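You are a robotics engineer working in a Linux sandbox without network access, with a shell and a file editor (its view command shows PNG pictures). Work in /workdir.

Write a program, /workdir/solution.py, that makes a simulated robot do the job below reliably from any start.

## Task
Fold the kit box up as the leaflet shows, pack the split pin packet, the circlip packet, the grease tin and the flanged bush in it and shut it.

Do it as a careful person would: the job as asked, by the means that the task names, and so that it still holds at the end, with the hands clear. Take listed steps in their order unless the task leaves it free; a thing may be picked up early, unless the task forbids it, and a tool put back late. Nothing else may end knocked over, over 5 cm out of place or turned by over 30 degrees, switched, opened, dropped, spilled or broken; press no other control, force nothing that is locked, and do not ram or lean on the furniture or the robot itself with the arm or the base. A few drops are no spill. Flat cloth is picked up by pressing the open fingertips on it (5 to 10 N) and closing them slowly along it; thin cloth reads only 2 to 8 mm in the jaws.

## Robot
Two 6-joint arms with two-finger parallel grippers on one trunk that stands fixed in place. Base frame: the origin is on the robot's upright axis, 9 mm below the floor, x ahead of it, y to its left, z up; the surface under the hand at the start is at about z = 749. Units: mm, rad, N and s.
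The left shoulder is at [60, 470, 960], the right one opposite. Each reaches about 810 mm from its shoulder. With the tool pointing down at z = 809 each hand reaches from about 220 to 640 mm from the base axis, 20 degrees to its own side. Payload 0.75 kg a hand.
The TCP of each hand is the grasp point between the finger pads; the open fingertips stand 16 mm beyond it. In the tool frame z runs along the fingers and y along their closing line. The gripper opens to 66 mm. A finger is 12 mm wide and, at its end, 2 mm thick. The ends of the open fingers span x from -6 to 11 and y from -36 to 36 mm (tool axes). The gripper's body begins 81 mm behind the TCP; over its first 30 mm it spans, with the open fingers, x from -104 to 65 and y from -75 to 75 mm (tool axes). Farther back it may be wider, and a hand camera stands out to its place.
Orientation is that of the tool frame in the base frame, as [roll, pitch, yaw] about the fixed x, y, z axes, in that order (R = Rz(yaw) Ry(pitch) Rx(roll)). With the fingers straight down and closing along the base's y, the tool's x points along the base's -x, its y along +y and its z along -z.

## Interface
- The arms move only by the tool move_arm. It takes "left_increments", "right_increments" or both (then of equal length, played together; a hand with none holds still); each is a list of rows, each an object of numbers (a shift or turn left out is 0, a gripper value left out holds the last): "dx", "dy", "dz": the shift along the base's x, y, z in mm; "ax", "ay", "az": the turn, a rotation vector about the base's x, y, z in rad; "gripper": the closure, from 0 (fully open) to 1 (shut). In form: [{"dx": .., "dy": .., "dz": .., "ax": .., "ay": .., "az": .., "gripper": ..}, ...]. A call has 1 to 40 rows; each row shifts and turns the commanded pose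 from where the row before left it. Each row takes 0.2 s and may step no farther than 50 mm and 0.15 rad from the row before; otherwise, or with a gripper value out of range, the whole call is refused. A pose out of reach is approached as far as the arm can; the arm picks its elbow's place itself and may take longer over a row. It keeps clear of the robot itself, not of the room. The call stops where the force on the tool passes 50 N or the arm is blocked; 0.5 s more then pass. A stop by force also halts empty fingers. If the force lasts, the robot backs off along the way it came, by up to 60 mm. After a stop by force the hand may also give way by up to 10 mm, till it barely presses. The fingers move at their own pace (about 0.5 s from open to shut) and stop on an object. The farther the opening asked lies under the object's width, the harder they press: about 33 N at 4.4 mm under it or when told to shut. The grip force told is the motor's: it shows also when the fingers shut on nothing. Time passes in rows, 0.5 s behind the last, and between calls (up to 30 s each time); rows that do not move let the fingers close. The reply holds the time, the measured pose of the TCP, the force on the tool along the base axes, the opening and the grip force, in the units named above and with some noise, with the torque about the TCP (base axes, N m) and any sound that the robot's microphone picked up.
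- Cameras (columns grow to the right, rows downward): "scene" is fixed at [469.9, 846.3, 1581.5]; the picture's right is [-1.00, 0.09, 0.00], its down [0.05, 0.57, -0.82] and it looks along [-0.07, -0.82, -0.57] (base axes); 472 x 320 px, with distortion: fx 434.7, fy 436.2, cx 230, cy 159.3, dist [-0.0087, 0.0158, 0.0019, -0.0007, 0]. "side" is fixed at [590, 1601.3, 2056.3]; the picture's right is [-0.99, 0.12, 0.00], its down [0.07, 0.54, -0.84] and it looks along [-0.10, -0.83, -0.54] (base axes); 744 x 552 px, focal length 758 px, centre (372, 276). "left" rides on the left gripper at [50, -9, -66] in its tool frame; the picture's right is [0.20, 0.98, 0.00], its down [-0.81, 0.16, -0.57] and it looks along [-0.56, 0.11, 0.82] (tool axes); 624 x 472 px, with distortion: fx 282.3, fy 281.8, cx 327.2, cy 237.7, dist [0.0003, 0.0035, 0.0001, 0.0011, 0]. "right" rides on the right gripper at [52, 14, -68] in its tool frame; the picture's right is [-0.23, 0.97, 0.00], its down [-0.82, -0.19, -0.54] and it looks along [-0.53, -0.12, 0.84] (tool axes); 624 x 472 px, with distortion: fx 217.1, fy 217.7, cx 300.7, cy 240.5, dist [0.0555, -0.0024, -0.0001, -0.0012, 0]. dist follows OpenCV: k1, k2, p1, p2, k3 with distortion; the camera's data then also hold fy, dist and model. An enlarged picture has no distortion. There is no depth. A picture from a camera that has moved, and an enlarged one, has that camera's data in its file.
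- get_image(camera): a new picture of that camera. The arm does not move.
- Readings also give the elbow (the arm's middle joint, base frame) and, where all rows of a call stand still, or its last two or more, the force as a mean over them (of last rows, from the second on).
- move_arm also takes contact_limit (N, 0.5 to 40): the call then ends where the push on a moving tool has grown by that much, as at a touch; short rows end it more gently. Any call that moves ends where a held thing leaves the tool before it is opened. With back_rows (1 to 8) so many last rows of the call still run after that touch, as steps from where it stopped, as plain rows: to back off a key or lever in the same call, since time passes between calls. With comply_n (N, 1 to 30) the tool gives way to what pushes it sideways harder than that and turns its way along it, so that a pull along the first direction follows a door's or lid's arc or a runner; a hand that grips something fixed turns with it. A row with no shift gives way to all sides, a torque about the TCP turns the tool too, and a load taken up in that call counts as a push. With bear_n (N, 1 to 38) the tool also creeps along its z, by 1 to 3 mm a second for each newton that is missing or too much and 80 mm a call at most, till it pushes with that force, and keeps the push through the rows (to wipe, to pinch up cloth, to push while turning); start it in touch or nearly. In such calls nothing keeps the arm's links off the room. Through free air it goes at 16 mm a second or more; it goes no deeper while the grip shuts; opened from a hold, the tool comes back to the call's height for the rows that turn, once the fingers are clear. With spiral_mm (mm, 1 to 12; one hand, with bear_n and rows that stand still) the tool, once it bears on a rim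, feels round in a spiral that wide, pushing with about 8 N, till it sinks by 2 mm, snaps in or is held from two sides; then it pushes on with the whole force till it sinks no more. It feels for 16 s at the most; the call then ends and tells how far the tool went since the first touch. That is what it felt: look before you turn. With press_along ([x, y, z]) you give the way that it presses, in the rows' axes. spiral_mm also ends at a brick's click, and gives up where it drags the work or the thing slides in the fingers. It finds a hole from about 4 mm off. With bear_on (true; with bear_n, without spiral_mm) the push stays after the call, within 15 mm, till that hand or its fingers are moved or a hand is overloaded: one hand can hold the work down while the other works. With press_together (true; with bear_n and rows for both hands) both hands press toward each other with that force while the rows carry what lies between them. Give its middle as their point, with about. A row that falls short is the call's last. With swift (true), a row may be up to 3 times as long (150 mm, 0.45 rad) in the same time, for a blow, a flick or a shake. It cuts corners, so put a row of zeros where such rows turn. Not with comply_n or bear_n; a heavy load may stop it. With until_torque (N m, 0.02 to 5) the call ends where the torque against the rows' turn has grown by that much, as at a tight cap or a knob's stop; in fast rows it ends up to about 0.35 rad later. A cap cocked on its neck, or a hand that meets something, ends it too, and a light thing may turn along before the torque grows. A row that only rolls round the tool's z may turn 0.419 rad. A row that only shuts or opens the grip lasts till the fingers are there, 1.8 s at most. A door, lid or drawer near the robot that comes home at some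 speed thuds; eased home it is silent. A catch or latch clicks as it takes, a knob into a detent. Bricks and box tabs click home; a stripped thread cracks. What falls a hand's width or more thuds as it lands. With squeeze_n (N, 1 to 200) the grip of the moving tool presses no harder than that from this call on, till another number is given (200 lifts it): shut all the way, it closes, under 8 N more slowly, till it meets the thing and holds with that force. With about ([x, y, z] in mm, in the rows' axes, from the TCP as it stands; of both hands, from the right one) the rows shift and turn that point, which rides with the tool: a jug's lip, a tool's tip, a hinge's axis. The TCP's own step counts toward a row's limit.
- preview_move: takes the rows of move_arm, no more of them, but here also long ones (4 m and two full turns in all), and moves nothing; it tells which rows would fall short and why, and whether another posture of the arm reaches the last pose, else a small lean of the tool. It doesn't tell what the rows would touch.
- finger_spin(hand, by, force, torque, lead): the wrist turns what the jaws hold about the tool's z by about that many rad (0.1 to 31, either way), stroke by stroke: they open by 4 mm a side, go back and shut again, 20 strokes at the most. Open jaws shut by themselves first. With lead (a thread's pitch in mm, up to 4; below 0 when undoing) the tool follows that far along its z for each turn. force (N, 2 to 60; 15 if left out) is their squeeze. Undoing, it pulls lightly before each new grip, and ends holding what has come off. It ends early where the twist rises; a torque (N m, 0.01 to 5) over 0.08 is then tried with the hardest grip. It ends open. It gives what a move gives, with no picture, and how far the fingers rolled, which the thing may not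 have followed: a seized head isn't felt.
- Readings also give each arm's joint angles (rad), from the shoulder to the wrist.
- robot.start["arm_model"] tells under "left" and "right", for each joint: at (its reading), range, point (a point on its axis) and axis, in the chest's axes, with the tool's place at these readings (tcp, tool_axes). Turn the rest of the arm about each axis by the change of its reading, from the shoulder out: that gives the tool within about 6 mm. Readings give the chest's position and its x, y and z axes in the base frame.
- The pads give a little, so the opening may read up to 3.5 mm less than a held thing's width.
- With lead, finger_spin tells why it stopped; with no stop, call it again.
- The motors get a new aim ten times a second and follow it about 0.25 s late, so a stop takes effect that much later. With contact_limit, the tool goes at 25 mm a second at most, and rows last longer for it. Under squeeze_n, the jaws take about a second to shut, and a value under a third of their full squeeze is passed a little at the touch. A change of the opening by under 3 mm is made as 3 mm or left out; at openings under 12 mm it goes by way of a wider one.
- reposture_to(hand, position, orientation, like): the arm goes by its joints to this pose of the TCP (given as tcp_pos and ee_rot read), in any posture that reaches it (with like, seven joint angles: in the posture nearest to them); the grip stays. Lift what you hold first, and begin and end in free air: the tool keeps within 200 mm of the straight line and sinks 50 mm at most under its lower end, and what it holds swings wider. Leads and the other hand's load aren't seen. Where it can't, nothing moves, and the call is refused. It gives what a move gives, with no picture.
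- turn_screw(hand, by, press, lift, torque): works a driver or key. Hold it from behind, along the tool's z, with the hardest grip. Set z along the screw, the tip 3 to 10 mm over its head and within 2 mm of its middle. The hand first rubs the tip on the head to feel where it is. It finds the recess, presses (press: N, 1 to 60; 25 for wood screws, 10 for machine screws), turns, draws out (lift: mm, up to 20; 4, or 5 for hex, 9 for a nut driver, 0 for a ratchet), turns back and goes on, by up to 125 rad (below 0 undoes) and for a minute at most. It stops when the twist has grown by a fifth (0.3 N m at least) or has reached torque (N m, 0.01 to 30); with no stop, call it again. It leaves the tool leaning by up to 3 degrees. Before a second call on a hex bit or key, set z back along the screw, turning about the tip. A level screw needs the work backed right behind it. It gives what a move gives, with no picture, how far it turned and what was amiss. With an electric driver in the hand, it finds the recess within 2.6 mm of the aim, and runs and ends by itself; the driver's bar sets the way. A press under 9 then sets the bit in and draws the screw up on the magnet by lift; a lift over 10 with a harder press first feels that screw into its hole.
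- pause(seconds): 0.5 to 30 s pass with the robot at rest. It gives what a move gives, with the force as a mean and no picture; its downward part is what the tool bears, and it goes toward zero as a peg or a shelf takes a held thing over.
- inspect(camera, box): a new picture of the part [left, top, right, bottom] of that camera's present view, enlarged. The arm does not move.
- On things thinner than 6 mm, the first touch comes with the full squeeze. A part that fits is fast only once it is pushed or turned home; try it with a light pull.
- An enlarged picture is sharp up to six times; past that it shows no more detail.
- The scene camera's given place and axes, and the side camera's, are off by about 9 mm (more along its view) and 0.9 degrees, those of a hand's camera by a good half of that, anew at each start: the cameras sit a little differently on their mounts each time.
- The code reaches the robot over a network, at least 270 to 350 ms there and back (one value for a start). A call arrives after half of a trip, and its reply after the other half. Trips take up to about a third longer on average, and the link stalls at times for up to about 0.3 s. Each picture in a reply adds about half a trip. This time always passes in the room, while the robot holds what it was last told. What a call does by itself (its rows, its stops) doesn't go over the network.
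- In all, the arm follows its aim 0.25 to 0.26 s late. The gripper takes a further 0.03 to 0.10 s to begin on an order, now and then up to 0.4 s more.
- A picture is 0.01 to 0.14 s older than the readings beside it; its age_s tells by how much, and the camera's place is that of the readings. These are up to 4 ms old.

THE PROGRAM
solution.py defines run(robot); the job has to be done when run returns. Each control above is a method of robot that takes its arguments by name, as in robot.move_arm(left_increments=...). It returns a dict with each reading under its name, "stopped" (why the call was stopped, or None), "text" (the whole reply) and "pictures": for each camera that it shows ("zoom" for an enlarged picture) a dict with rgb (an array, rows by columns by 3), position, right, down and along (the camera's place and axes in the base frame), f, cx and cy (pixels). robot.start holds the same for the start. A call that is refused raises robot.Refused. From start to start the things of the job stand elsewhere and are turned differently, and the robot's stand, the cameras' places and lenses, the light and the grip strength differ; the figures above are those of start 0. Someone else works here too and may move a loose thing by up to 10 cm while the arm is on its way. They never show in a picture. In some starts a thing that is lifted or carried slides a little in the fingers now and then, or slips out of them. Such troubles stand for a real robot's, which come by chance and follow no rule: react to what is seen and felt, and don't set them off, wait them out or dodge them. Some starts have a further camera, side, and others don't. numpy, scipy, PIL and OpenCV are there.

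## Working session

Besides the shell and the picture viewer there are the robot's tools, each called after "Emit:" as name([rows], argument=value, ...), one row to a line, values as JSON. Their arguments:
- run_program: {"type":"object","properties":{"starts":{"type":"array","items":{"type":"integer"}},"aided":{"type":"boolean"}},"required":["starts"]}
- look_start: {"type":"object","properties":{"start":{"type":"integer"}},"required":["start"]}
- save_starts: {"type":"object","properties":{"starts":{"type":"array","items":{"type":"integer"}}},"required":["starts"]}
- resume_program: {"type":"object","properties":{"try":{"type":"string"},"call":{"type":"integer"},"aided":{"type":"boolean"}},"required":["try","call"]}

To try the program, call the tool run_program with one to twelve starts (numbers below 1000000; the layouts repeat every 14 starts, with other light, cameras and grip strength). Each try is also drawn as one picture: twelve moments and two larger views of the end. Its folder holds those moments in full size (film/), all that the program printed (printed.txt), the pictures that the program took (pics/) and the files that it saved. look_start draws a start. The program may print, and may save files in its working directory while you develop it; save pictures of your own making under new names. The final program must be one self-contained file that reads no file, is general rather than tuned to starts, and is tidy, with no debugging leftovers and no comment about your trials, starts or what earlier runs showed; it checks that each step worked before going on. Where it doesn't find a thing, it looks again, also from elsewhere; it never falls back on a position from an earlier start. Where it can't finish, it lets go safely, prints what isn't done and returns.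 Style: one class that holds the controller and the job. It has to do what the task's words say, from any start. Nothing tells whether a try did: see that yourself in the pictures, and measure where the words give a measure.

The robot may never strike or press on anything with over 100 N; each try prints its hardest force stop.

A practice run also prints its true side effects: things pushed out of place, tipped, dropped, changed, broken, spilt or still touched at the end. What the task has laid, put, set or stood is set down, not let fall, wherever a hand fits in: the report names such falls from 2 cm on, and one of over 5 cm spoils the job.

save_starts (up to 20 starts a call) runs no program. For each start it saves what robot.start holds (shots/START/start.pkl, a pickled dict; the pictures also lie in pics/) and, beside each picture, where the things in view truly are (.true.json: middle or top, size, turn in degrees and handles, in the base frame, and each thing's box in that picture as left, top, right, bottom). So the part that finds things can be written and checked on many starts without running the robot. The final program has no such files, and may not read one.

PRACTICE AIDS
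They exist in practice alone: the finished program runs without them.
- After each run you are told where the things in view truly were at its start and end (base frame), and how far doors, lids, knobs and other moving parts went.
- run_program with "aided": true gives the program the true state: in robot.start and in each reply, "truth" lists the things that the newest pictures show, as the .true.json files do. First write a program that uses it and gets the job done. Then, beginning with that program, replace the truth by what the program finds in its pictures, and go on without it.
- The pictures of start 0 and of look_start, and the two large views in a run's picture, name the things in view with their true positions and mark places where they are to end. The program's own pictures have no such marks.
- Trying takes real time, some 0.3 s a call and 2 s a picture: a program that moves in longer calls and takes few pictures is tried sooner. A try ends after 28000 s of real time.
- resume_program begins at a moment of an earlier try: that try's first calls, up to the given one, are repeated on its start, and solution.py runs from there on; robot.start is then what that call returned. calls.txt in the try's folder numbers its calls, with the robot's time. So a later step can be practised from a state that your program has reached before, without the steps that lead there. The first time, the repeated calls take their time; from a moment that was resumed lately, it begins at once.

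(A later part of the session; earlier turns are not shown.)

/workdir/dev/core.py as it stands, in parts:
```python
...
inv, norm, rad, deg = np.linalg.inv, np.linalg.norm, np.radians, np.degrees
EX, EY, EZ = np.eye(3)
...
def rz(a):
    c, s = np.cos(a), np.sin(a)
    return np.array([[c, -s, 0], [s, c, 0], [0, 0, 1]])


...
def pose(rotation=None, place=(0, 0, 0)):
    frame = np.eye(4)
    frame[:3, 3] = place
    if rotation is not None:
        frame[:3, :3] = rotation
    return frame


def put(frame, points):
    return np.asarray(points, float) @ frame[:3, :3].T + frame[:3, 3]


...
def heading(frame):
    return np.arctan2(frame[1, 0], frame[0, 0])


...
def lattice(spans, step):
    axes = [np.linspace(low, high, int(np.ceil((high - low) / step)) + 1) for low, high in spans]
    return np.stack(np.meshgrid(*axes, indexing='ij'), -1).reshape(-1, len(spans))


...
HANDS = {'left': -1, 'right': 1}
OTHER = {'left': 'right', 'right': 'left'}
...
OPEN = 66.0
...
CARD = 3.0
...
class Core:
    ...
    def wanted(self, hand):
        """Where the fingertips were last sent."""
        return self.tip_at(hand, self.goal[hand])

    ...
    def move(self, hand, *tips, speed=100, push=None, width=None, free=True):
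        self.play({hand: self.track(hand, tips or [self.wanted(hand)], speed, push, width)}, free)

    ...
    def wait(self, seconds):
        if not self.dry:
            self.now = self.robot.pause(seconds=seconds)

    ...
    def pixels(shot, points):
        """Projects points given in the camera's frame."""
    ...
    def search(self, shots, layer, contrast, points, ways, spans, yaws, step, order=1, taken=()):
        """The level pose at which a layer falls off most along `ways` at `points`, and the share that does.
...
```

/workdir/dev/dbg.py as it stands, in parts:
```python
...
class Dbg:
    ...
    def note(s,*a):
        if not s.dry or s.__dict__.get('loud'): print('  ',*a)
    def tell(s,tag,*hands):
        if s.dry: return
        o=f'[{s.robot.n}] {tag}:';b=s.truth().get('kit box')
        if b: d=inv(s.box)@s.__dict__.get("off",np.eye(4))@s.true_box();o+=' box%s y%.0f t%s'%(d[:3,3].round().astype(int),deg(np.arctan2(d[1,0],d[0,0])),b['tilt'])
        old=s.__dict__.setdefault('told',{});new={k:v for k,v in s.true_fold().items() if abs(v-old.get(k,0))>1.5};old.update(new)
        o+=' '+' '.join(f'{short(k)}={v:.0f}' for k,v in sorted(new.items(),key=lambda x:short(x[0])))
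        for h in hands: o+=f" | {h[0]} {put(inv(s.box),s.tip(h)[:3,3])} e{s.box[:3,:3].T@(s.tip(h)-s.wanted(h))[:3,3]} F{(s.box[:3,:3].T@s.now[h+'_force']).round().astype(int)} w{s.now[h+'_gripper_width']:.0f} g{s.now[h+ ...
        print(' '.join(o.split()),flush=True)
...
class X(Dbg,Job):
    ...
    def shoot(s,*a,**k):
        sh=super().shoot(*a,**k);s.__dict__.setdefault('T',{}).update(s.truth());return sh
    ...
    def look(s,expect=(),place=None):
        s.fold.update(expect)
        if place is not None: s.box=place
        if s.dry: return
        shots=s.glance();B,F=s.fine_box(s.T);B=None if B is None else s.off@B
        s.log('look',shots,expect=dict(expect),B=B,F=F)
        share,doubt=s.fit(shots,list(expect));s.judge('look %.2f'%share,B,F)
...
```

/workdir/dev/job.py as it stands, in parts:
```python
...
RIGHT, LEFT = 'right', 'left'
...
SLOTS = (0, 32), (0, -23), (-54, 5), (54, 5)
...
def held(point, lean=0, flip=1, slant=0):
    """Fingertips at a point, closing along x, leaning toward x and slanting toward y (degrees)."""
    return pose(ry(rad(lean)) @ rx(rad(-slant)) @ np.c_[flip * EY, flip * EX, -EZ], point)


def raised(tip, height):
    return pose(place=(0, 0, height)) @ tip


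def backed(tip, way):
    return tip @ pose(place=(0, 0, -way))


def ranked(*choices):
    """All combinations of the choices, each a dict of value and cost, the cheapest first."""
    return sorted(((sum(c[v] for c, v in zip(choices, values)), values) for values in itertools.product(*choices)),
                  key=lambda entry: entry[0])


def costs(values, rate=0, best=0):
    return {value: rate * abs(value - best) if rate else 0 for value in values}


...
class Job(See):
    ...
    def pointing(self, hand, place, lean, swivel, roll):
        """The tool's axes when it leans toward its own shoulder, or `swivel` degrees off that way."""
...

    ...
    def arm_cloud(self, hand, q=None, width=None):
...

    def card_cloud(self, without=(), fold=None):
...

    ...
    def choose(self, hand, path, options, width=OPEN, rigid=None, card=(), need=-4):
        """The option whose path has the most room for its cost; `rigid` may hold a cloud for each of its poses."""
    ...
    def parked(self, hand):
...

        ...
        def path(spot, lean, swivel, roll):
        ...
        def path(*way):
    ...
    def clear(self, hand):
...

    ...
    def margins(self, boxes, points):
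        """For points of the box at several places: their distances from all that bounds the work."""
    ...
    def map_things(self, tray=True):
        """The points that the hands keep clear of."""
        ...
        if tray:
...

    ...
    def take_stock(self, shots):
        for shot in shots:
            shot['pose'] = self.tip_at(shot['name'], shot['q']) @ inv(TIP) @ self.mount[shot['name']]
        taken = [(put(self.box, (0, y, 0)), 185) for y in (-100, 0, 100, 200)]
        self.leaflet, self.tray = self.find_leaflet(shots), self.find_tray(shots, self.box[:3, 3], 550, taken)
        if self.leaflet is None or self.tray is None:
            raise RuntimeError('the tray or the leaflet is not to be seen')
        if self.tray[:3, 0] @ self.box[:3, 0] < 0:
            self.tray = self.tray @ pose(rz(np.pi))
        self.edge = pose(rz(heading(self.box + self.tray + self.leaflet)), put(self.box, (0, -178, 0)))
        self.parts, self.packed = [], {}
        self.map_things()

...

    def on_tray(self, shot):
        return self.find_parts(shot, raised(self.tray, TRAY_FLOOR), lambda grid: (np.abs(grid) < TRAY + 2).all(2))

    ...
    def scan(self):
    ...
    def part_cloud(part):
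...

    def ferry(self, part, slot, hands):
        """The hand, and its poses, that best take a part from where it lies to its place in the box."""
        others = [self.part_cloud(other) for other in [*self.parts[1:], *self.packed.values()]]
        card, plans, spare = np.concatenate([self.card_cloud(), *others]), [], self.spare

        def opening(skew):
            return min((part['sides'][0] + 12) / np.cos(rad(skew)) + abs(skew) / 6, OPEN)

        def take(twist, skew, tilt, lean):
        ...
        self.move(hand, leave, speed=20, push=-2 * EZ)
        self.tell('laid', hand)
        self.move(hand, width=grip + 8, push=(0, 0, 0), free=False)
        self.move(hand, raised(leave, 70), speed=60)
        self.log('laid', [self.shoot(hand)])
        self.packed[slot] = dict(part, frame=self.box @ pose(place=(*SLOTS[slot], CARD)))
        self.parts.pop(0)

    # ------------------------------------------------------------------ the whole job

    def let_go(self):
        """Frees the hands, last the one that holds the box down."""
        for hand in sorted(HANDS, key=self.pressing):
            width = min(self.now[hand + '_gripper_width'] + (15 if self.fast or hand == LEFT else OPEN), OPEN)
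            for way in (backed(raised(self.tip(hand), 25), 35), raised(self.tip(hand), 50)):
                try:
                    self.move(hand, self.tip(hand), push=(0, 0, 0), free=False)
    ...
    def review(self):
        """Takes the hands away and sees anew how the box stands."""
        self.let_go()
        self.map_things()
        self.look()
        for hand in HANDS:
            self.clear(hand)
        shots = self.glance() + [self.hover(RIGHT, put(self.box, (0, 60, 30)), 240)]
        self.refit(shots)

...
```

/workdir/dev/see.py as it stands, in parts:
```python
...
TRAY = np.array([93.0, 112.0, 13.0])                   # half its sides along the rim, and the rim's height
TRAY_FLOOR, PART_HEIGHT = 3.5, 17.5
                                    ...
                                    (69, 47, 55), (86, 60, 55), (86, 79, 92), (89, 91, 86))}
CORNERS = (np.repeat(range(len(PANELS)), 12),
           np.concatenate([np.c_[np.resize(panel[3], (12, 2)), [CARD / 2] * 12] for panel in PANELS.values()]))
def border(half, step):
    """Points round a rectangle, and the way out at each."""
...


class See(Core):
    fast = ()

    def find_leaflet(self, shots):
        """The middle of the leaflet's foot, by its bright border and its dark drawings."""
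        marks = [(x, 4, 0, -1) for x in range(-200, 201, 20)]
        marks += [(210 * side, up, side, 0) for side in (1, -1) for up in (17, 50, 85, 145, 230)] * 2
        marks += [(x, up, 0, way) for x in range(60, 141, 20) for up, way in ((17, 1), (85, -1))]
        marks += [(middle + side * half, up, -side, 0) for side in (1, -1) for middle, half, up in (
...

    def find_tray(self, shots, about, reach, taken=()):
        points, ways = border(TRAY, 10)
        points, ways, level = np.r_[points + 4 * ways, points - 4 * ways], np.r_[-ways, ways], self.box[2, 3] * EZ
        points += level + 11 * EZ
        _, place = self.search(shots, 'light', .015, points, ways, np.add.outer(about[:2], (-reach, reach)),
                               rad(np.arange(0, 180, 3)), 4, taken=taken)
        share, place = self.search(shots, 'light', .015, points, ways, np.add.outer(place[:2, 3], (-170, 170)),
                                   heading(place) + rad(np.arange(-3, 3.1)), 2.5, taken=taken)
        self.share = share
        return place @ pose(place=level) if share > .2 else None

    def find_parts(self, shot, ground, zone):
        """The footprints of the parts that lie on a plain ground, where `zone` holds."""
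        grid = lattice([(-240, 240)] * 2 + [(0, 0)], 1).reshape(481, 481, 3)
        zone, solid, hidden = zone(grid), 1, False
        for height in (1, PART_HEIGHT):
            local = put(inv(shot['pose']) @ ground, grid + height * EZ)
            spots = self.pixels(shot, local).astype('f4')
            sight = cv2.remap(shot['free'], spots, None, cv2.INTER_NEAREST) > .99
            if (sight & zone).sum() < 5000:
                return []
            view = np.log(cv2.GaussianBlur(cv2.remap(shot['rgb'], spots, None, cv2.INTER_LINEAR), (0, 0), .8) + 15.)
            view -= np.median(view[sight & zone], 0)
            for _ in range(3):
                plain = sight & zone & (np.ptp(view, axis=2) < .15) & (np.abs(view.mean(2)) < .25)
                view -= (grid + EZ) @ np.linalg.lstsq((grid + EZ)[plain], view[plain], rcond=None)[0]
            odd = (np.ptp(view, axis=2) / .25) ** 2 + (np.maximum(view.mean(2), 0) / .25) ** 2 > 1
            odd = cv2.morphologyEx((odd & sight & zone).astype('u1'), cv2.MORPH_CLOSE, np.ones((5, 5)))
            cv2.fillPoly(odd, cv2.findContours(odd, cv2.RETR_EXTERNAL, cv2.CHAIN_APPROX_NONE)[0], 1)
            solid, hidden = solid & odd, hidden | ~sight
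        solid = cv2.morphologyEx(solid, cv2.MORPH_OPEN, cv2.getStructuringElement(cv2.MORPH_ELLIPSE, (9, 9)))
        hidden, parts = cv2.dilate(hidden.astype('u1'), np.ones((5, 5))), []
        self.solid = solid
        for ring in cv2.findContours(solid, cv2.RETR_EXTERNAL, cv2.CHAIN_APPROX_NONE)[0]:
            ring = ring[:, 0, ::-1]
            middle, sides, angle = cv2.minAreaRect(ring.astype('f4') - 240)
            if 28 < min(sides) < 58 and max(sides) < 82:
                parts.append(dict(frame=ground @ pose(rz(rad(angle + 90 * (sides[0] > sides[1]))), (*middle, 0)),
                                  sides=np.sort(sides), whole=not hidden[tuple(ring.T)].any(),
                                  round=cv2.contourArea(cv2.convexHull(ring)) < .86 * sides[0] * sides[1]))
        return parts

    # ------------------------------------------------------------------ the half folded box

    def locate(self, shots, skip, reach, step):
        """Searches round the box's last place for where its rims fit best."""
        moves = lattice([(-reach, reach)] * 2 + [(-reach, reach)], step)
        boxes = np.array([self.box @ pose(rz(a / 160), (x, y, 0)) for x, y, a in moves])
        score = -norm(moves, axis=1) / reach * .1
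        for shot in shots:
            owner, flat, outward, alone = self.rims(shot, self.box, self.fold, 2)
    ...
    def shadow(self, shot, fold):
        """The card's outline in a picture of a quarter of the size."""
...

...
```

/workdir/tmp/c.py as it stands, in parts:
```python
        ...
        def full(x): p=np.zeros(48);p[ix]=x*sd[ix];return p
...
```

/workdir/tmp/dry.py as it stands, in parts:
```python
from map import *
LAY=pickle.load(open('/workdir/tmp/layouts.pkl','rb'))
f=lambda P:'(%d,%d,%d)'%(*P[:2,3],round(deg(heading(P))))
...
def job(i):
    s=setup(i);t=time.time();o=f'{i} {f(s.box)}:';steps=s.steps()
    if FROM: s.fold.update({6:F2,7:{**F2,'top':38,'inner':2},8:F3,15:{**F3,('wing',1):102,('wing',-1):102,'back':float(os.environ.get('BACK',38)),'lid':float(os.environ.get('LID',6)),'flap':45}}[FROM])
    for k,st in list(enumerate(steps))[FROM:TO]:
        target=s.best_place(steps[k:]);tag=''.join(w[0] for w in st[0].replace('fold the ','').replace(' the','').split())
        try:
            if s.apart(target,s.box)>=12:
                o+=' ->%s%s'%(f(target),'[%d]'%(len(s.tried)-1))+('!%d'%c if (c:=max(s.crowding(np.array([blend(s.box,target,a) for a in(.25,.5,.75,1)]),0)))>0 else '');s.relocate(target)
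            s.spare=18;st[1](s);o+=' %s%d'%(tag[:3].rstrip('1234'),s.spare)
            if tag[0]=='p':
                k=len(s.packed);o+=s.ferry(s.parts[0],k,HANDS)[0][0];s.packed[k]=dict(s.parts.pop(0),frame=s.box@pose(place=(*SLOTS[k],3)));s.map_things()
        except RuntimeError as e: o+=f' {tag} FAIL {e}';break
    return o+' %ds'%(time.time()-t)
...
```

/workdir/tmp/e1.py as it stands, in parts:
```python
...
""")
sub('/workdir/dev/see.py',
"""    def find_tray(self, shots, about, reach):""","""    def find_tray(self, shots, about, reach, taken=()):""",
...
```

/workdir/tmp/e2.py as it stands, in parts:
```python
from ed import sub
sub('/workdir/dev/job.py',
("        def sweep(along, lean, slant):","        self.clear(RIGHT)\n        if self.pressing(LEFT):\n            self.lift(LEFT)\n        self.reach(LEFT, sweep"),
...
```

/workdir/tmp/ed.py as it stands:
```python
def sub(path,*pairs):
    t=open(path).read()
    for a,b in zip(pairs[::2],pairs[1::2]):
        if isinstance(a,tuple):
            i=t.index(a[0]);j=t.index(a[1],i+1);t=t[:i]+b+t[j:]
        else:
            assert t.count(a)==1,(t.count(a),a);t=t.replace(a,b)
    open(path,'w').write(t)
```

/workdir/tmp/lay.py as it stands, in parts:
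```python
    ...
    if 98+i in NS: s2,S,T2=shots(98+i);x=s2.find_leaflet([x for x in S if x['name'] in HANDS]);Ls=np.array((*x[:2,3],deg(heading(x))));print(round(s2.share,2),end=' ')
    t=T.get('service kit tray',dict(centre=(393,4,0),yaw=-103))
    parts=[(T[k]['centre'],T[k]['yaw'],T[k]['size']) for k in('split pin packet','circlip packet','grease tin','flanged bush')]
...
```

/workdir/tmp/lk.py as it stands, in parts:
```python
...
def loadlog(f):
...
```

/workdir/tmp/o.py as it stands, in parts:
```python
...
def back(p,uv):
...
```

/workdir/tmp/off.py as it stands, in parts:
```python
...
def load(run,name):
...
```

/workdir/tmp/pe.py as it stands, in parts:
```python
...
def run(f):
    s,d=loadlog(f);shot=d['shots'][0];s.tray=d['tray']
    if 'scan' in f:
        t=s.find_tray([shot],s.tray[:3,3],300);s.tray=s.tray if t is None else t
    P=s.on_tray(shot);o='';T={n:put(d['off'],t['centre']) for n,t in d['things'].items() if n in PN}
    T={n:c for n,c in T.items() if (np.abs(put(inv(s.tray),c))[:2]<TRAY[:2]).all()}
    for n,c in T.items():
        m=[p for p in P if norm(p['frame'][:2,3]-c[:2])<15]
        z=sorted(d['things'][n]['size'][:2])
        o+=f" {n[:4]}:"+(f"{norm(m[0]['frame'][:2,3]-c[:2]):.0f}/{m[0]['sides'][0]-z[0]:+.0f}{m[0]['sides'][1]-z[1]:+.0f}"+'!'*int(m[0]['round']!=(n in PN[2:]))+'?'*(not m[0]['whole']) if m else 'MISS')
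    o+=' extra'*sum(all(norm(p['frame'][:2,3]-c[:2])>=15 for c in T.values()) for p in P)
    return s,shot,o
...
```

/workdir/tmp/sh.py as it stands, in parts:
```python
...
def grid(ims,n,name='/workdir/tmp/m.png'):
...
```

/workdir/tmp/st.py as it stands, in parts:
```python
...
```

View /workdir/tmp/m.png

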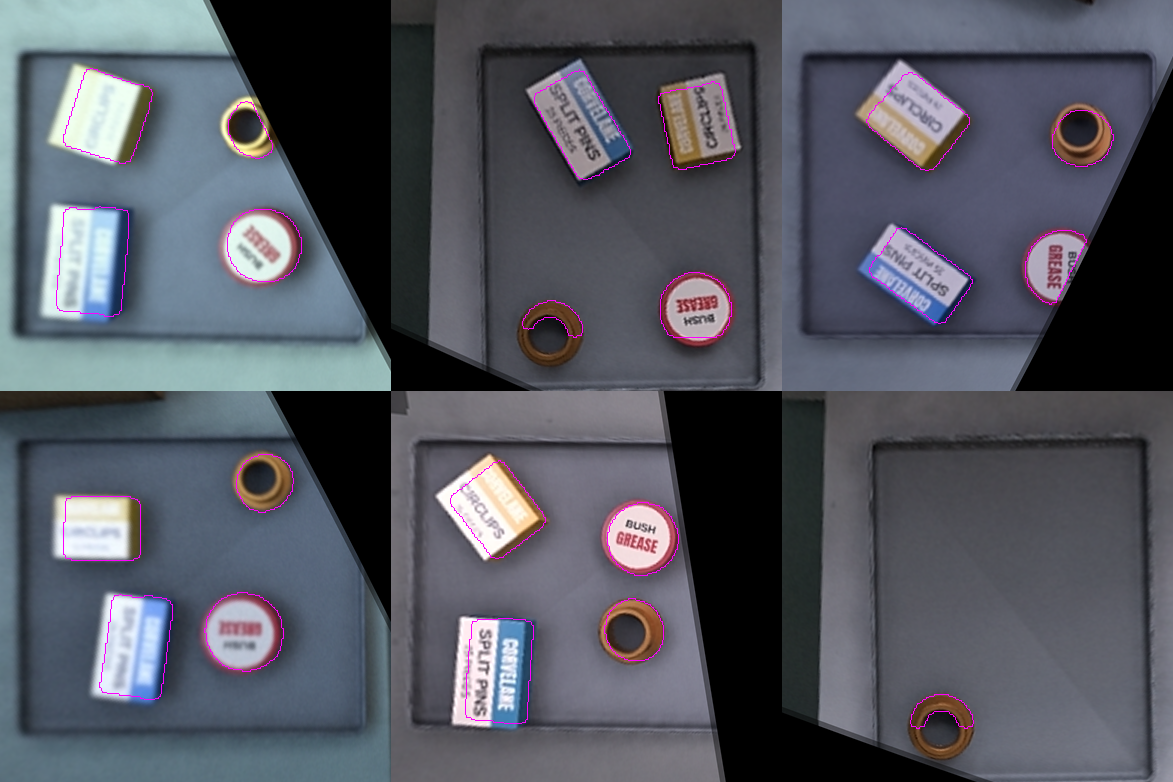

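```bash
cd /workdir; python - <<'E'
import sys;sys.path.insert(0,'tmp')
from ed import sub
sub('dev/see.py',
"""            cv2.fillPoly(odd, cv2.findContours(odd, cv2.RETR_EXTERNAL, cv2.CHAIN_APPROX_NONE)[0], 1)
""","""            odd = cv2.morphologyEx(odd, cv2.MORPH_OPEN, np.ones((3, 3)))
            for ring in cv2.findContours(odd, cv2.RETR_EXTERNAL, cv2.CHAIN_APPROX_NONE)[0]:
                cv2.fillPoly(odd, [cv2.convexHull(ring) if np.ptp(ring, axis=0).max() < 60 else ring], 1)
""")
sub('dev/job.py',"(np.abs(grid) < TRAY + 2).all(2))","(np.abs(grid) < TRAY + 2).all(2))")
E
cd tmp; python pe.py '../runs/078*/log*scan.pkl' | grep -v '^149_06'; python - <<'E'
from lk import *
ims=[]
for f in sorted(glob.glob('../runs/078*/log*full.pkl')):
    s,d=loadlog(f);shot=d['shots'][0]
    P=s.find_parts(shot,raised(s.box,3),lambda g:(np.abs(g-(0,3,0))<(99,65,9)).all(2));print([(put(inv(s.box),p['frame'][:3,3])[:2].round(),p['sides'].round()) for p in P])
    g=lattice([(-110,110)]*2+[(0,0)],.8);n=int(len(g)**.5);g=g.reshape(n,n,3)
    sp=s.pixels(shot,put(inv(shot['pose'])@s.box,g+8*EZ)).astype('f4')
    im=cv2.remap(shot['rgb'],sp,None,cv2.INTER_CUBIC)
    m=cv2.resize(s.solid[130:351,130:351],(n,n),interpolation=0);cv2.drawContours(im,cv2.findContours(m,0,1)[0],-1,(255,0,255),1);ims.append(im)
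grid(ims,5)
LAY=pickle.load(open('layouts.pkl','rb'))
print([round((deg(heading(inv(l['box'])@l['tray']))+90)%180-90) for l in (LAY.values() if isinstance(LAY,dict) else LAY)])
for n in (141,143,146,147,149,151,152,153):
    f=sorted(glob.glob(f'../runs/078_start{n}/log*look.pkl'))[0];d=pickle.load(open(f,'rb'));t=d['things']['service kit tray'];print(n,(put(d['off'],t['centre'])-d['tray'][:3,3])[:2],round(t['yaw']-deg(heading(d['tray']))),t['size'][:2],end=';')
E
```

```text
141_0558_scan  spli:4/+3+4 circ:4/+3+5 grea:3/+1+3 flan:1/-2-0
143_0601_scan  spli:2/+1+2 circ:2/+2+2 grea:3/-0+1 flan:2/-1-1?
146_0592_scan  spli:3/+0+1 circ:3/+2+2 grea:4/-0+1? flan:3/-4-2
147_0520_scan  spli:1/+2+2 circ:0/+3+3 grea:10/-19+1? flan:2/-5-3
149_0509_scan  spli:4/+2+1 circ:3/+5+2 grea:2/-2-1 flan:MISS
149_0584_scan  flan:MISS
152_0515_scan  spli:2/-1+1 circ:1/+2+3 grea:3/-5-1 flan:MISS
152_0620_scan 
152_0649_scan 
152_0675_scan 
152_0705_scan 
153_0625_scan  spli:2/+4+4 circ:1/+2+3 grea:2/+1+2 flan:1/-2-1
[(array([54.,  4.]), array([42., 50.])), (array([  3., -21.]), array([34., 36.])), (array([ 1., 31.]), array([48., 49.])), (array([-53.,   1.]), array([42., 69.]))]
[(array([51.,  7.]), array([44., 52.])), (array([  2., -22.]), array([40., 41.])), (array([ 1., 31.]), array([44., 46.])), (array([-55.,   4.]), array([40., 68.]))]
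[(array([  7., -22.]), array([39., 41.]))]
[(array([54.,  4.]), array([46., 57.]))]
[(array([  6., -21.]), array([38., 40.])), (array([-52.,   6.]), array([42., 69.]))]
[2, -6, 12, 15, -14, 0, 7, 3, 3, -11, -3, -2, 14, 6]Traceback (most recent call last):
  File "<stdin>", line 14, in <module>
KeyError: 'service kit tray'
```

View /workdir/tmp/m.png

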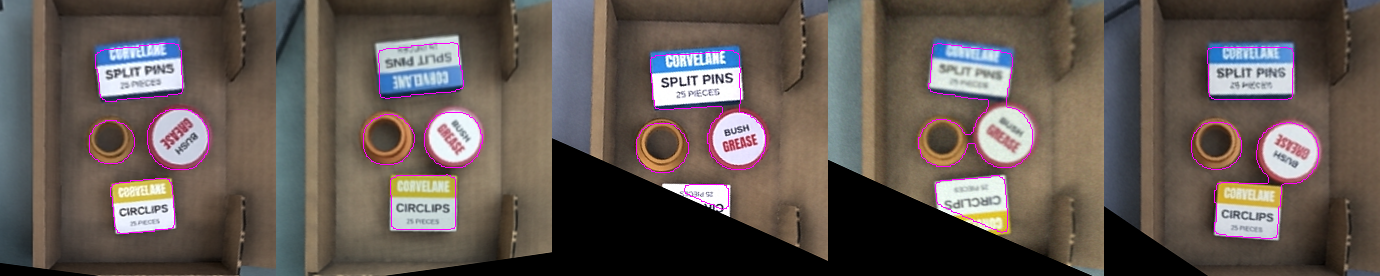

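```bash
cd /workdir/tmp; python - <<'E'
from lk import *
for n in (141,143,146,147,149,152,153):
    f=sorted(glob.glob(f'../runs/078_start{n}/log*scan.pkl'))[0];s,d=loadlog(f);t=d['things']['service kit tray']
    e=lambda T:f"{(put(d['off'],t['centre'])-T[:3,3])[:2].round()} {round((t['yaw']-deg(heading(T))+90)%180-90)}"
    T=s.find_tray(d['shots'],s.tray[:3,3],300)
    print(n,e(d['tray']),'|',e(T),round(s.share,2),t['size'][:2])
E
cd ..; grep -n "def search" -A36 dev/core.py
```

```text
141 [-1.  1.] 0 | [-1. -0.] 1 0.71 [199.0, 229.0]
143 [ 0. -0.] -1 | [ 0. -0.] -1 0.65 [198.0, 228.0]
146 [4. 3.] -1 | [0. 1.] -2 0.55 [191.0, 225.0]
147 [-1.  2.] 1 | [-1.  1.] 0 0.62 [189.0, 235.0]
149 [4. 2.] 1 | [0. 2.] -1 0.65 [192.0, 233.0]
152 [4. 7.] 1 | [-16. -21.] -89 0.56 [186.0, 231.0]
153 [ 2. -1.] -2 | [-2. -1.] 0 0.7 [196.0, 237.0]
444:    def search(self, shots, layer, contrast, points, ways, spans, yaws, step, order=1, taken=()):
445-        """The level pose at which a layer falls off most along `ways` at `points`, and the share that does.
446-
447-        With order 2 a rise counts as much as a fall. `taken` lists places and radii that are left out."""
448-        xs, ys = (np.arange(low, high, step) for low, high in spans)
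449-        fields = {}
450-        for level in np.unique(points[:, 2]):
451-            grid = np.stack(np.meshgrid(xs, ys, level, indexing='ij'), -1)[:, :, 0]
452-            total, count = 0, 0
453-            for shot in shots:
454-                view, sight = self.seen_on(shot, layer, grid)
455-                sight = cv2.erode(sight.astype('u1'), np.ones((5, 5)))
456-                slope = -np.tensordot([1, 1j], np.gradient(cv2.GaussianBlur(view, (0, 0), .8)), 1)
457-                total, count = total + sight * (slope / np.hypot(np.abs(slope), contrast)) ** order, count + sight
458-            fields[level] = total / np.maximum(count, len(shots) ** .5)
459-        size, best = int(norm(points[:, :2], axis=1).max() / step) + 1, (-1, None)
460-        for yaw in yaws:
461-            cells = size - np.rint((points @ rz(yaw).T)[:, :2] / step).astype(int)
462-            weights = np.conj((ways @ rz(yaw).T)[:, :2] @ [1, 1j]) ** order / len(points)
463-            score = 0
464-            for level, field in fields.items():
465-                kernel, own = np.zeros((2 * size + 1,) * 2, complex), points[:, 2] == level
466-                np.add.at(kernel, tuple(cells[own].T), weights[own])
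467-                score = score + fftconvolve(field, kernel, 'same').real
468-            for place, radius in taken:
469-                score[np.hypot(xs[:, None] - place[0], ys - place[1]) < radius] = -1
470-            if score.max() > best[0]:
471-                i, j = np.unravel_index(score.argmax(), score.shape)
472-                best = score.max(), pose(rz(yaw), (xs[i], ys[j], 0))
473-        return best
474-
475-    # ------------------------------------------------------------------ the card in pictures
476-
477-    @staticmethod
478-    def frames(fold):
479-        """Takes each panel from the flat blank to its folded place."""
480-        frames = {'floor': np.eye(4)}
```

```bash
cd /workdir; python tmp/st.py 078 11,12,13 'choose|grip|laid|part' 149 | tail -22 | cut -c1-150; grep -h -E "choose . \(-?[0-9]+, -?[0-9]+, -?[0-9]+, -?[0-9]+\)" -A3 runs/078*/full.txt | grep -B3 "grip:" | grep -E "choose" | awk '{printf "%s%s%s%s%s ", $2,$3,$4,$5,$6; if(NR%2==0) printf "| "}'
```

```text
choose l (-15, 0, -35) card 5
part [527 126] [50 50]
choose l (30, 0, 0, -15) 18
choose l (-15, 0, -35) card 5
[520] grip: box[1 0 0] | l [-302 -138 7 ] e[-2 -2 -2] F[-1 -1 0] w48 g12
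[528] laid: box[1 0 0] Rbe=86 | l [-1 32 18] e[-1 0 -1] F[0 -2 1] w48 g11
choose l (180, -24, -15, -35) limits 2
choose l (-18, -20, -35) card -3
part [610 44] [44 73]
choose l (180, -24, -15, -35) limits 2
choose l (-18, -20, -35) card -3
[543] grip: box[1 0 0] | l [-337 -24 21] e[-3 1 4] F[0 -1 3] w44 g5
[551] laid: box[0 10 0] | l [-55 15 50] e[-1 10 31] F[0 -6 27] w44 g5
choose l (180, -12, -15, -25) limits 4
choose l (-12, -15, -25) limits 2
choose r (0, 0, 0, 40) limits 13
choose r (180, 5, 20) card 7
part [533 -9] [46 58]
choose r (0, 0, 0, 40) limits 13
choose r (180, 5, 20) card 8
[567] grip: box[-2 -6 0] y-1 t0 | r [-243 -16 9 ] e[-2 0 0] F[3 0 1] w44 g6
[574] laid: box[-2 -6 0] y-1 t0 | r [54 5 20] e[0 0 0] F[0 -1 0] w44 g6
r(180,0,0,-30) r(0.0,0,-25)18 | r(60,0,0,15) r(0.0,0,15)18 | r(0,0,0,35) r(186.0,0,20)card | r(180,0,-10,0) r(6.0,-10,0)card | r(0,0,0,20) r(225.0,0,20)18 | l(150,0,0,0) l(180.0,0,20)limits | l(0,0,0,0) l(6.0,0,-20)limits | l(0,0,0,0) l(0.0,0,-20)card | r(60,0,0,25) r(135.0,0,20)18 | r(150,0,0,-35) r(180.0,0,-20)18 | r(0,0,0,35) r(186.0,0,20)card | r(180,0,0,-20) r(180.0,0,-20)card | r(210,0,0,-25) r(-30.0,0,-20)18 | r(0,0,0,0) r(180.0,0,0)platform | r(180,0,-15,-5) r(174.0,-15,0)card | r(180,0,-5,0) r(6.0,-5,5)card | l(30,0,0,-15) l(-15.0,0,-35)card | l(180,-24,-15,-35) l(-18.0,-20,-35)card | r(0,0,0,40) r(180.0,5,20)card | r(150,0,0,35) r(225.0,0,20)18 | l(180,0,0,0) l(6.0,0,-20)limits | l(0,0,0,-15) l(-6.0,-5,-25)limits | r(90,0,0,-20) r(-15.0,0,-20)18 | r(0,0,0,0) r(180.0,0,0)18 | r(180,0,-15,-15) r(180.0,-15,-15)card | r(0,0,10,0) r(174.0,10,0)card | 
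```

```bash
cd /workdir; python - <<'E'
import sys;sys.path.insert(0,'tmp')
from ed import sub
sub('dev/see.py',
("    def find_tray(","    # ------------------------------------------------------------------ the half folded box"),
'''    def find_tray(self, shots, about, reach, taken=()):
        points, ways = border(TRAY, 10)
        points, ways, level = np.r_[points + 4 * ways, points - 4 * ways], np.r_[-ways, ways], self.box[2, 3] * EZ
        points += level + 11 * EZ
        for reach, yaws, step in ((reach, np.arange(-45, 45, 3), 4), (170, np.arange(-3, 4), 2.5)):
            share, about = self.search(shots, 'light', .015, points, ways, np.add.outer(about[:2, 3], (-reach, reach)),
                                       heading(about) + rad(yaws), step, taken=taken)
        self.share = share
        return about @ pose(place=level) if share > .2 else None

    def stand_out(self, shot, ground, zones, height):
        """Where, at a height over the ground, the picture differs from each zone's plain colour, and where it sees at all."""
        spots = self.pixels(shot, put(inv(shot['pose']) @ ground, GRID + height * EZ)).astype('f4')
        sight = cv2.remap(shot['free'], spots, None, cv2.INTER_NEAREST) > .99
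        view = np.log(cv2.GaussianBlur(cv2.remap(shot['rgb'], spots, None, cv2.INTER_LINEAR), (0, 0), .8) + 15.)
        zones = [zone for zone in zones if (sight & zone).sum() > 3000]
        odd = sight & np.any(zones, 0)
        for zone in zones:
            view -= np.median(view[sight & zone], 0)
            for _ in range(3):
                plain = sight & zone & (np.ptp(view, axis=2) < .15) & (np.abs(view.mean(2)) < .25)
                view -= (GRID + EZ) @ np.linalg.lstsq((GRID + EZ)[plain], view[plain], rcond=None)[0]
            odd &= ~zone | (np.hypot(np.ptp(view, axis=2), np.maximum(view.mean(2), 0)) > .25)
        odd = cv2.morphologyEx(cv2.morphologyEx(odd.astype('u1'), cv2.MORPH_CLOSE, disc(2)), cv2.MORPH_OPEN, disc(1))
        for ring in outlines(odd):
            cv2.fillPoly(odd, [cv2.convexHull(ring) if np.ptp(ring, axis=0).max() < 60 else ring], 1)
        return odd, sight

    def find_parts(self, shot, ground, zones):
        """The footprints of the parts that lie on a ground made of plain zones."""
        solid, sight = np.all([self.stand_out(shot, ground, zones, height) for height in (1, PART_HEIGHT)], 0).astype('u1')
        sight, parts = cv2.erode(sight, disc(2)), []
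        self.solid = solid.copy()
        for core in (13, 6):
            gap, owner = cv2.distanceTransformWithLabels(1 - cv2.erode(solid, disc(core)), cv2.DIST_L2, 5)
            for label in range(1, owner.max() + 1):
                blob = cv2.morphologyEx(solid * (owner == label) * (gap < 1.35 * core), cv2.MORPH_OPEN, disc(4))
                ring = max(outlines(blob), key=len)[:, 0, ::-1]
                middle, sides, angle = cv2.minAreaRect(GRID[tuple(ring.T)][:, :2].astype('f4'))
                if min(sides) < 58 and 30 < max(sides) < 82:
                    parts.append(dict(frame=ground @ pose(rz(rad(angle + 90 * (sides[0] > sides[1]))), (*middle, 0)),
                                      sides=np.sort(sides), whole=sight[tuple(ring.T)].all(),
                                      round=core > 6 and cv2.contourArea(cv2.convexHull(ring)) < .86 * sides[0] * sides[1]))
            solid *= gap > 1.5 * core
        return parts

''',
"class See(Core):","""def disc(radius):
    return cv2.getStructuringElement(cv2.MORPH_ELLIPSE, (2 * radius + 1,) * 2)


def outlines(mask):
    return cv2.findContours(mask, cv2.RETR_EXTERNAL, cv2.CHAIN_APPROX_NONE)[0]


class See(Core):""",
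"CORNERS = (","GRID = lattice([(-240, 240), (-240, 240), (0, 0)], 1).reshape(481, 481, 3)\nCORNERS = (")
sub('dev/job.py',
"self.find_tray(shots, self.box[:3, 3], 550, taken)","self.find_tray(shots, self.box, 550, taken)",
"""        if self.tray[:3, 0] @ self.box[:3, 0] < 0:
            self.tray = self.tray @ pose(rz(np.pi))
""","",
("    def on_tray(","    @staticmethod\n    def part_cloud"),
'''    def parts_on(self, where, shot):
        """The parts that a picture shows in the box, on the tray, or on the tray and the bench round it."""
        ground, outside = raised(self.tray, TRAY_FLOOR), (np.abs(GRID) - TRAY)[..., :2].max(2)
        zones = [outside < 2]
        if where == 'box':
            ground, zones = raised(self.box, CARD), [(np.abs(GRID - 3 * EY) < (99, 65, 1)).all(2)]
        elif where == 'bench':
            card = cv2.resize(cv2.dilate(self.shadow(shot, self.fold).astype('u1'), disc(1)), shot['free'].shape[::-1])
            shot, zones = dict(shot, free=shot['free'] * (1 - card)), [outside < 9, outside > -7]
        parts = [dict(part, where=where) for part in self.find_parts(shot, ground, zones)]
        return [part for part in parts if part['frame'][0, 3] > 190 and self.margins(part['frame'][None], np.zeros((1, 3)))['leaflet'] > 10]

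    def hover(self, hand, place, distance, view=0):
        """A picture of a place from above; the views differ in how the hand is turned."""
        def path(lean, roll):
            return [pose(self.pointing(hand, place, lean, 0, roll), place) @ pose(place=(distance / 6, 0, -distance))]
        self.clear(OTHER[hand])
        options = ranked(costs(range(0, 41, 5), .2), costs(range(-90, 91, 30), .06, (0, 60, -60)[view % 3]))
        self.reach(hand, path(*self.choose(hand, path, options))[0], OPEN, 0)
        return self.shoot(hand)

    @staticmethod
    def near(part, others, gap=15):
        return [other for other in others if norm((other['frame'] - part['frame'])[:2, 3]) < gap]

    def scan(self):
        """Finds the parts that are still to be packed: on the tray, on the bench or astray in the box."""
        place, missing = self.tray[:3, 3], len(SLOTS) - len(self.packed)
        shot = self.hover(min(HANDS, key=lambda hand: norm(place - self.shoulder[hand])), place, 290, self.attempt)
        self.log('scan', [shot])
        tray = self.find_tray([shot], self.tray, 300)
        self.tray = self.tray if tray is None else tray
        parts = sorted(self.parts_on('tray', shot), key=lambda part: (not part['round'], -part['sides'][1]))
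        if len(parts) < missing:
            parts += [part for part in self.parts_on('bench', shot) if not self.near(part, parts, 25)]
            inside = self.parts_on('box', self.hover(RIGHT, self.box[:3, 3], 220, self.attempt))
            parts[:0] = [part for part in inside if len(inside) > len(self.packed) and not self.near(part, self.packed_parts())]
        self.parts = parts[:missing]
        if not parts:
            raise RuntimeError('no part is to be seen')
        self.note('scan', round(self.share, 2), [(part['frame'][:2, 3].round(), part['sides'].round(), part['round'], part['where']) for part in self.parts])

    def packed_parts(self):
        return [dict(part, frame=self.box @ part['frame']) for part in self.packed.values()]

''',
("    def ferry(","    # ------------------------------------------------------------------ the whole job"),
'''    def ferry(self, part, hands):
        """The hand, and its poses, that best take a part from where it lies to a free place in the box."""
        others = [self.part_cloud(other) for other in self.parts[1:] + self.packed_parts()]
        card, plans, spare = np.concatenate([self.card_cloud(), *others]), [], self.spare
        free = [slot for slot in range(len(SLOTS)) if slot not in self.packed]
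        free = [slot for slot in free if (slot < 2) == part['round']] or free
        places = {(slot, shift): abs(shift) / 9 + slot % 2 * (6 if slot < 2 else 0)
                  for slot in free for shift in ((0,) if slot < 2 else (0, 9, 18, -9))}

        def opening(skew):
            return min((part['sides'][0] + 12) / np.cos(rad(skew)) + abs(skew) / 6, OPEN)

        def take(twist, skew, tilt, lean):
            tip = part['frame'] @ pose(rz(rad(twist + skew))) @ held((0, 0, 0), tilt, 1, lean)
            ends = put(inv(self.tray) @ tip, [(x, y * opening(skew), 0) for x in (-6, 6) for y in (-.5, .5)])
            outside = (np.abs(ends) - TRAY)[:, :2].max(1)
            ground = np.where((-11 < outside) & (outside < 20), 11, TRAY_FLOOR)
            tip = raised(tip, max((ground + 2 - ends[:, 2]).max(), 5))
            return [tip, backed(tip, 90), raised(tip, 70)]

        def leave(place, twist, tilt, lean):
            spot = np.r_[SLOTS[place[0]], CARD] + place[1] * EY
            tip = self.box @ pose(rz(rad(twist)), spot) @ held((0, 0, 7 + abs(tilt) / 4), tilt, 1, lean)
            return [tip, raised(tip, 70)]
        twists, skews = (range(0, 360, 30), (0,)) if part['round'] else ((0, 180), range(-24, 25, 12))
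        grips = ranked(costs(twists), costs(skews, .3), costs(range(-15, 16, 5), .6), costs(range(-40, 41, 5), .2))
        for hand in hands:
            self.spare, rigid = 18, self.arm_cloud(OTHER[hand], self.parked(OTHER[hand]))
            try:
                _, skew, tilt, lean = first = self.choose(hand, take, grips, opening(0), rigid, card)
                turns = (0, -15, 15, -30, 30, -45, 45) if part['round'] else (0, -6, 6)
                options = ranked(places, {half + twist + skew / 2: abs(twist) / turns[-1] for half in (0, 180) for twist in turns},
                                 costs(range(tilt - 10, tilt + 11, 5), .5, tilt), costs(range(lean - 20, lean + 21, 5), .3, lean))
                last = self.choose(hand, leave, options, opening(0) - 4, rigid, card, 0)
            except RuntimeError:
                continue
            start, end = take(*first)[0], leave(*last)[0]
            low = put(end @ inv(start) @ part['frame'], border(part['sides'] / 2, 10)[0])[:, 2].min() - self.box[2, 3] - CARD
            plans.append((self.spare - np.abs(first[1:]) @ (.3, .6, .2), self.spare, hand, start, raised(end, -low), opening(skew), last[0][0]))
        if not plans:
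            raise RuntimeError('no hand can take the part to the box')
        _, least, *plan = max(plans, key=lambda plan: plan[0])
        self.spare = min(spare, least)
        return plan

    def holds(self, hand):
        return self.now[hand + '_gripper_width'] > 10

    def transfer(self, hand, take, leave, width):
        """Carries a part over and lays it down; if the hand does not get down there, it brings the part back."""
        self.reach(hand, raised(take, 25), width, 0)
        self.move(hand, take, speed=30, free=False)
        self.move(hand, width=0, free=False)
        self.wait(1)
        self.tell('grip', hand)
        for target in (leave, take):
            if self.holds(hand):
                self.move(hand, raised(self.wanted(hand), 30), speed=50, push=(0, 0, 0), free=False)
            if self.holds(hand):
                self.reach(hand, raised(target, 45), 0, 25)
            if not self.holds(hand):
                raise RuntimeError('the part is not in the fingers')
            self.move(hand, target, speed=25, push=-2 * EZ)
            self.tell('laid', hand)
            if (self.tip(hand) - target)[2, 3] < 12:
                break
        self.move(hand, width=self.now[hand + '_gripper_width'] + 8, push=(0, 0, 0), free=False)
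        self.move(hand, raised(target, 75), speed=60)
        if target is take:
            raise RuntimeError('the part did not go into the box')

    def pack(self):
        part = self.parts[0]
        self.map_things(tray=False)
        hand, take, *_ = self.ferry(part, HANDS)
        if self.dry:
            return
        self.clear(OTHER[hand])
        self.squeeze = 12 if part['round'] else 6
        self.reach(hand, backed(take, 90), OPEN, 0)
        shot = self.shoot(hand)
        self.log('near', [shot])
        near = self.near(part, self.parts_on(part['where'], shot))
        if not near:
            raise RuntimeError('the part is not where it was')
        if near[0]['whole']:
            part = dict(near[0], round=part['round'], frame=pose(part['frame'][:3, :3], near[0]['frame'][:3, 3]) if part['round'] else near[0]['frame'])
        self.note('part', part['frame'][:2, 3], part['sides'], near[0]['whole'])
        hand, take, leave, width, slot = self.ferry(part, [hand])
        self.transfer(hand, take, leave, width)
        self.move(hand, width=OPEN)
        shot, part = self.shoot(hand), dict(part, frame=leave @ inv(take) @ part['frame'])
        self.log('laid', [shot])
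        near = self.near(part, self.parts_on('box', shot), 20) or self.near(part, self.parts_on('box', self.hover(RIGHT, self.box[:3, 3], 220)), 20)
        if not near:
            raise RuntimeError('the part is not seen in the box')
        self.note('seen', put(inv(self.box), near[0]['frame'][:3, 3]), near[0]['sides'])
        self.packed[slot] = dict(part, frame=inv(self.box) @ near[0]['frame'])
        self.parts.pop(0)

''',
"""        self.let_go()
        self.map_things()
""","""        self.let_go()
        self.parts = []
        self.map_things()
""")
sub('tmp/pe.py',"s.find_tray([shot],s.tray[:3,3],300)","s.find_tray([shot],s.tray,300)","s.on_tray(shot)","s.parts_on(os.environ.get('W','tray'),shot)")
sub('tmp/dry.py',"k=len(s.packed);o+=s.ferry(s.parts[0],k,HANDS)[0][0];s.packed[k]=dict(s.parts.pop(0),frame=s.box@pose(place=(*SLOTS[k],3)))","h,a,b,w,k=s.ferry(s.parts[0],HANDS);o+=h[0];p=s.parts.pop(0);s.packed[k]=dict(p,frame=pose(place=(*put(inv(s.box),b[:3,3])[:2],3)))",
"8:F3,","8:F3,11:{**F3,('wing',1):102,('wing',-1):102,'back':38,'lid':6,'flap':45},")
E
cd tmp; python pe.py '../runs/078*/log_05*scan.pkl'; W=bench python pe.py '../runs/078*/log_0[56][012]*scan.pkl' | cut -c1-90; python - <<'E'
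from lk import *
for f in sorted(glob.glob('../runs/078*/log*full.pkl'))+sorted(glob.glob('../runs/078*/log*laid.pkl')):
    s,d=loadlog(f);P=s.parts_on('box',d['shots'][0]);print(f.split('start')[1][:3],''.join(str(min(range(4),key=lambda k:norm(put(inv(s.box),p['frame'][:3,3])[:2]-SLOTS[k])))+'?'*int(not p['whole']) for p in P),end=' | ')
E
```

```text
141_0558_scan  spli:4/+3+4 circ:4/+3+5 grea:3/+1+3 flan:1/-2-0
146_0592_scan  spli:3/+0+1 circ:3/+2+2 grea:3/-0+1? flan:3/-4-2
147_0520_scan  spli:1/+2+2 circ:0/+3+3 grea:10/-19+1? flan:2/-5-3
149_0509_scan  spli:4/+2+1 circ:3/+5+2 grea:2/-2-1 flan:7/-17-2!?
149_0584_scan  flan:7/-16-2!?
152_0515_scan  spli:2/-0+1 circ:1/+1+3 grea:1/-1+1 flan:2/-3-2
143_0601_scan  spli:2/+1+2 circ:2/+2+2 grea:3/-0+1 flan:2/-1-1
147_0520_scan  spli:1/+2+2 circ:0/+3+3 grea:10/-19+1? flan:2/-5-3
149_0509_scan  spli:4/+1+2 circ:3/+4+1 grea:2/-2-1 flan:7/-17-2!?
149_0612_scan  flan:8/-20-2!?
152_0515_scan  spli:2/-1+1 circ:1/+1+3 grea:1/-1+1 flan:2/-3-2
152_0620_scan  extra
153_0625_scan  spli:2/+4+3 circ:1/+2+3 grea:2/+1+2 flan:1/-2-1
141 2013 | 143 2013 | 146 201 | 147 2013? | 153 2103 | 141 0 | 141 0?1 | 141 201 | 141 2?03 | 143 0 | 143 0?1 | 143 21?0? | 143 2?0?3 | 146 0? | 146 01 | 146 2?01? | 146 2?13 | 147 0 | 147 0?1 | 147 21 | 147 2?03 | 149 0 | 149 2?0 | 149 0?3? | 152 0 | 152 20? | 152 2?0?3? | 153 0 | 153 0?1 | 153 21 | 153 2?130? | 
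```

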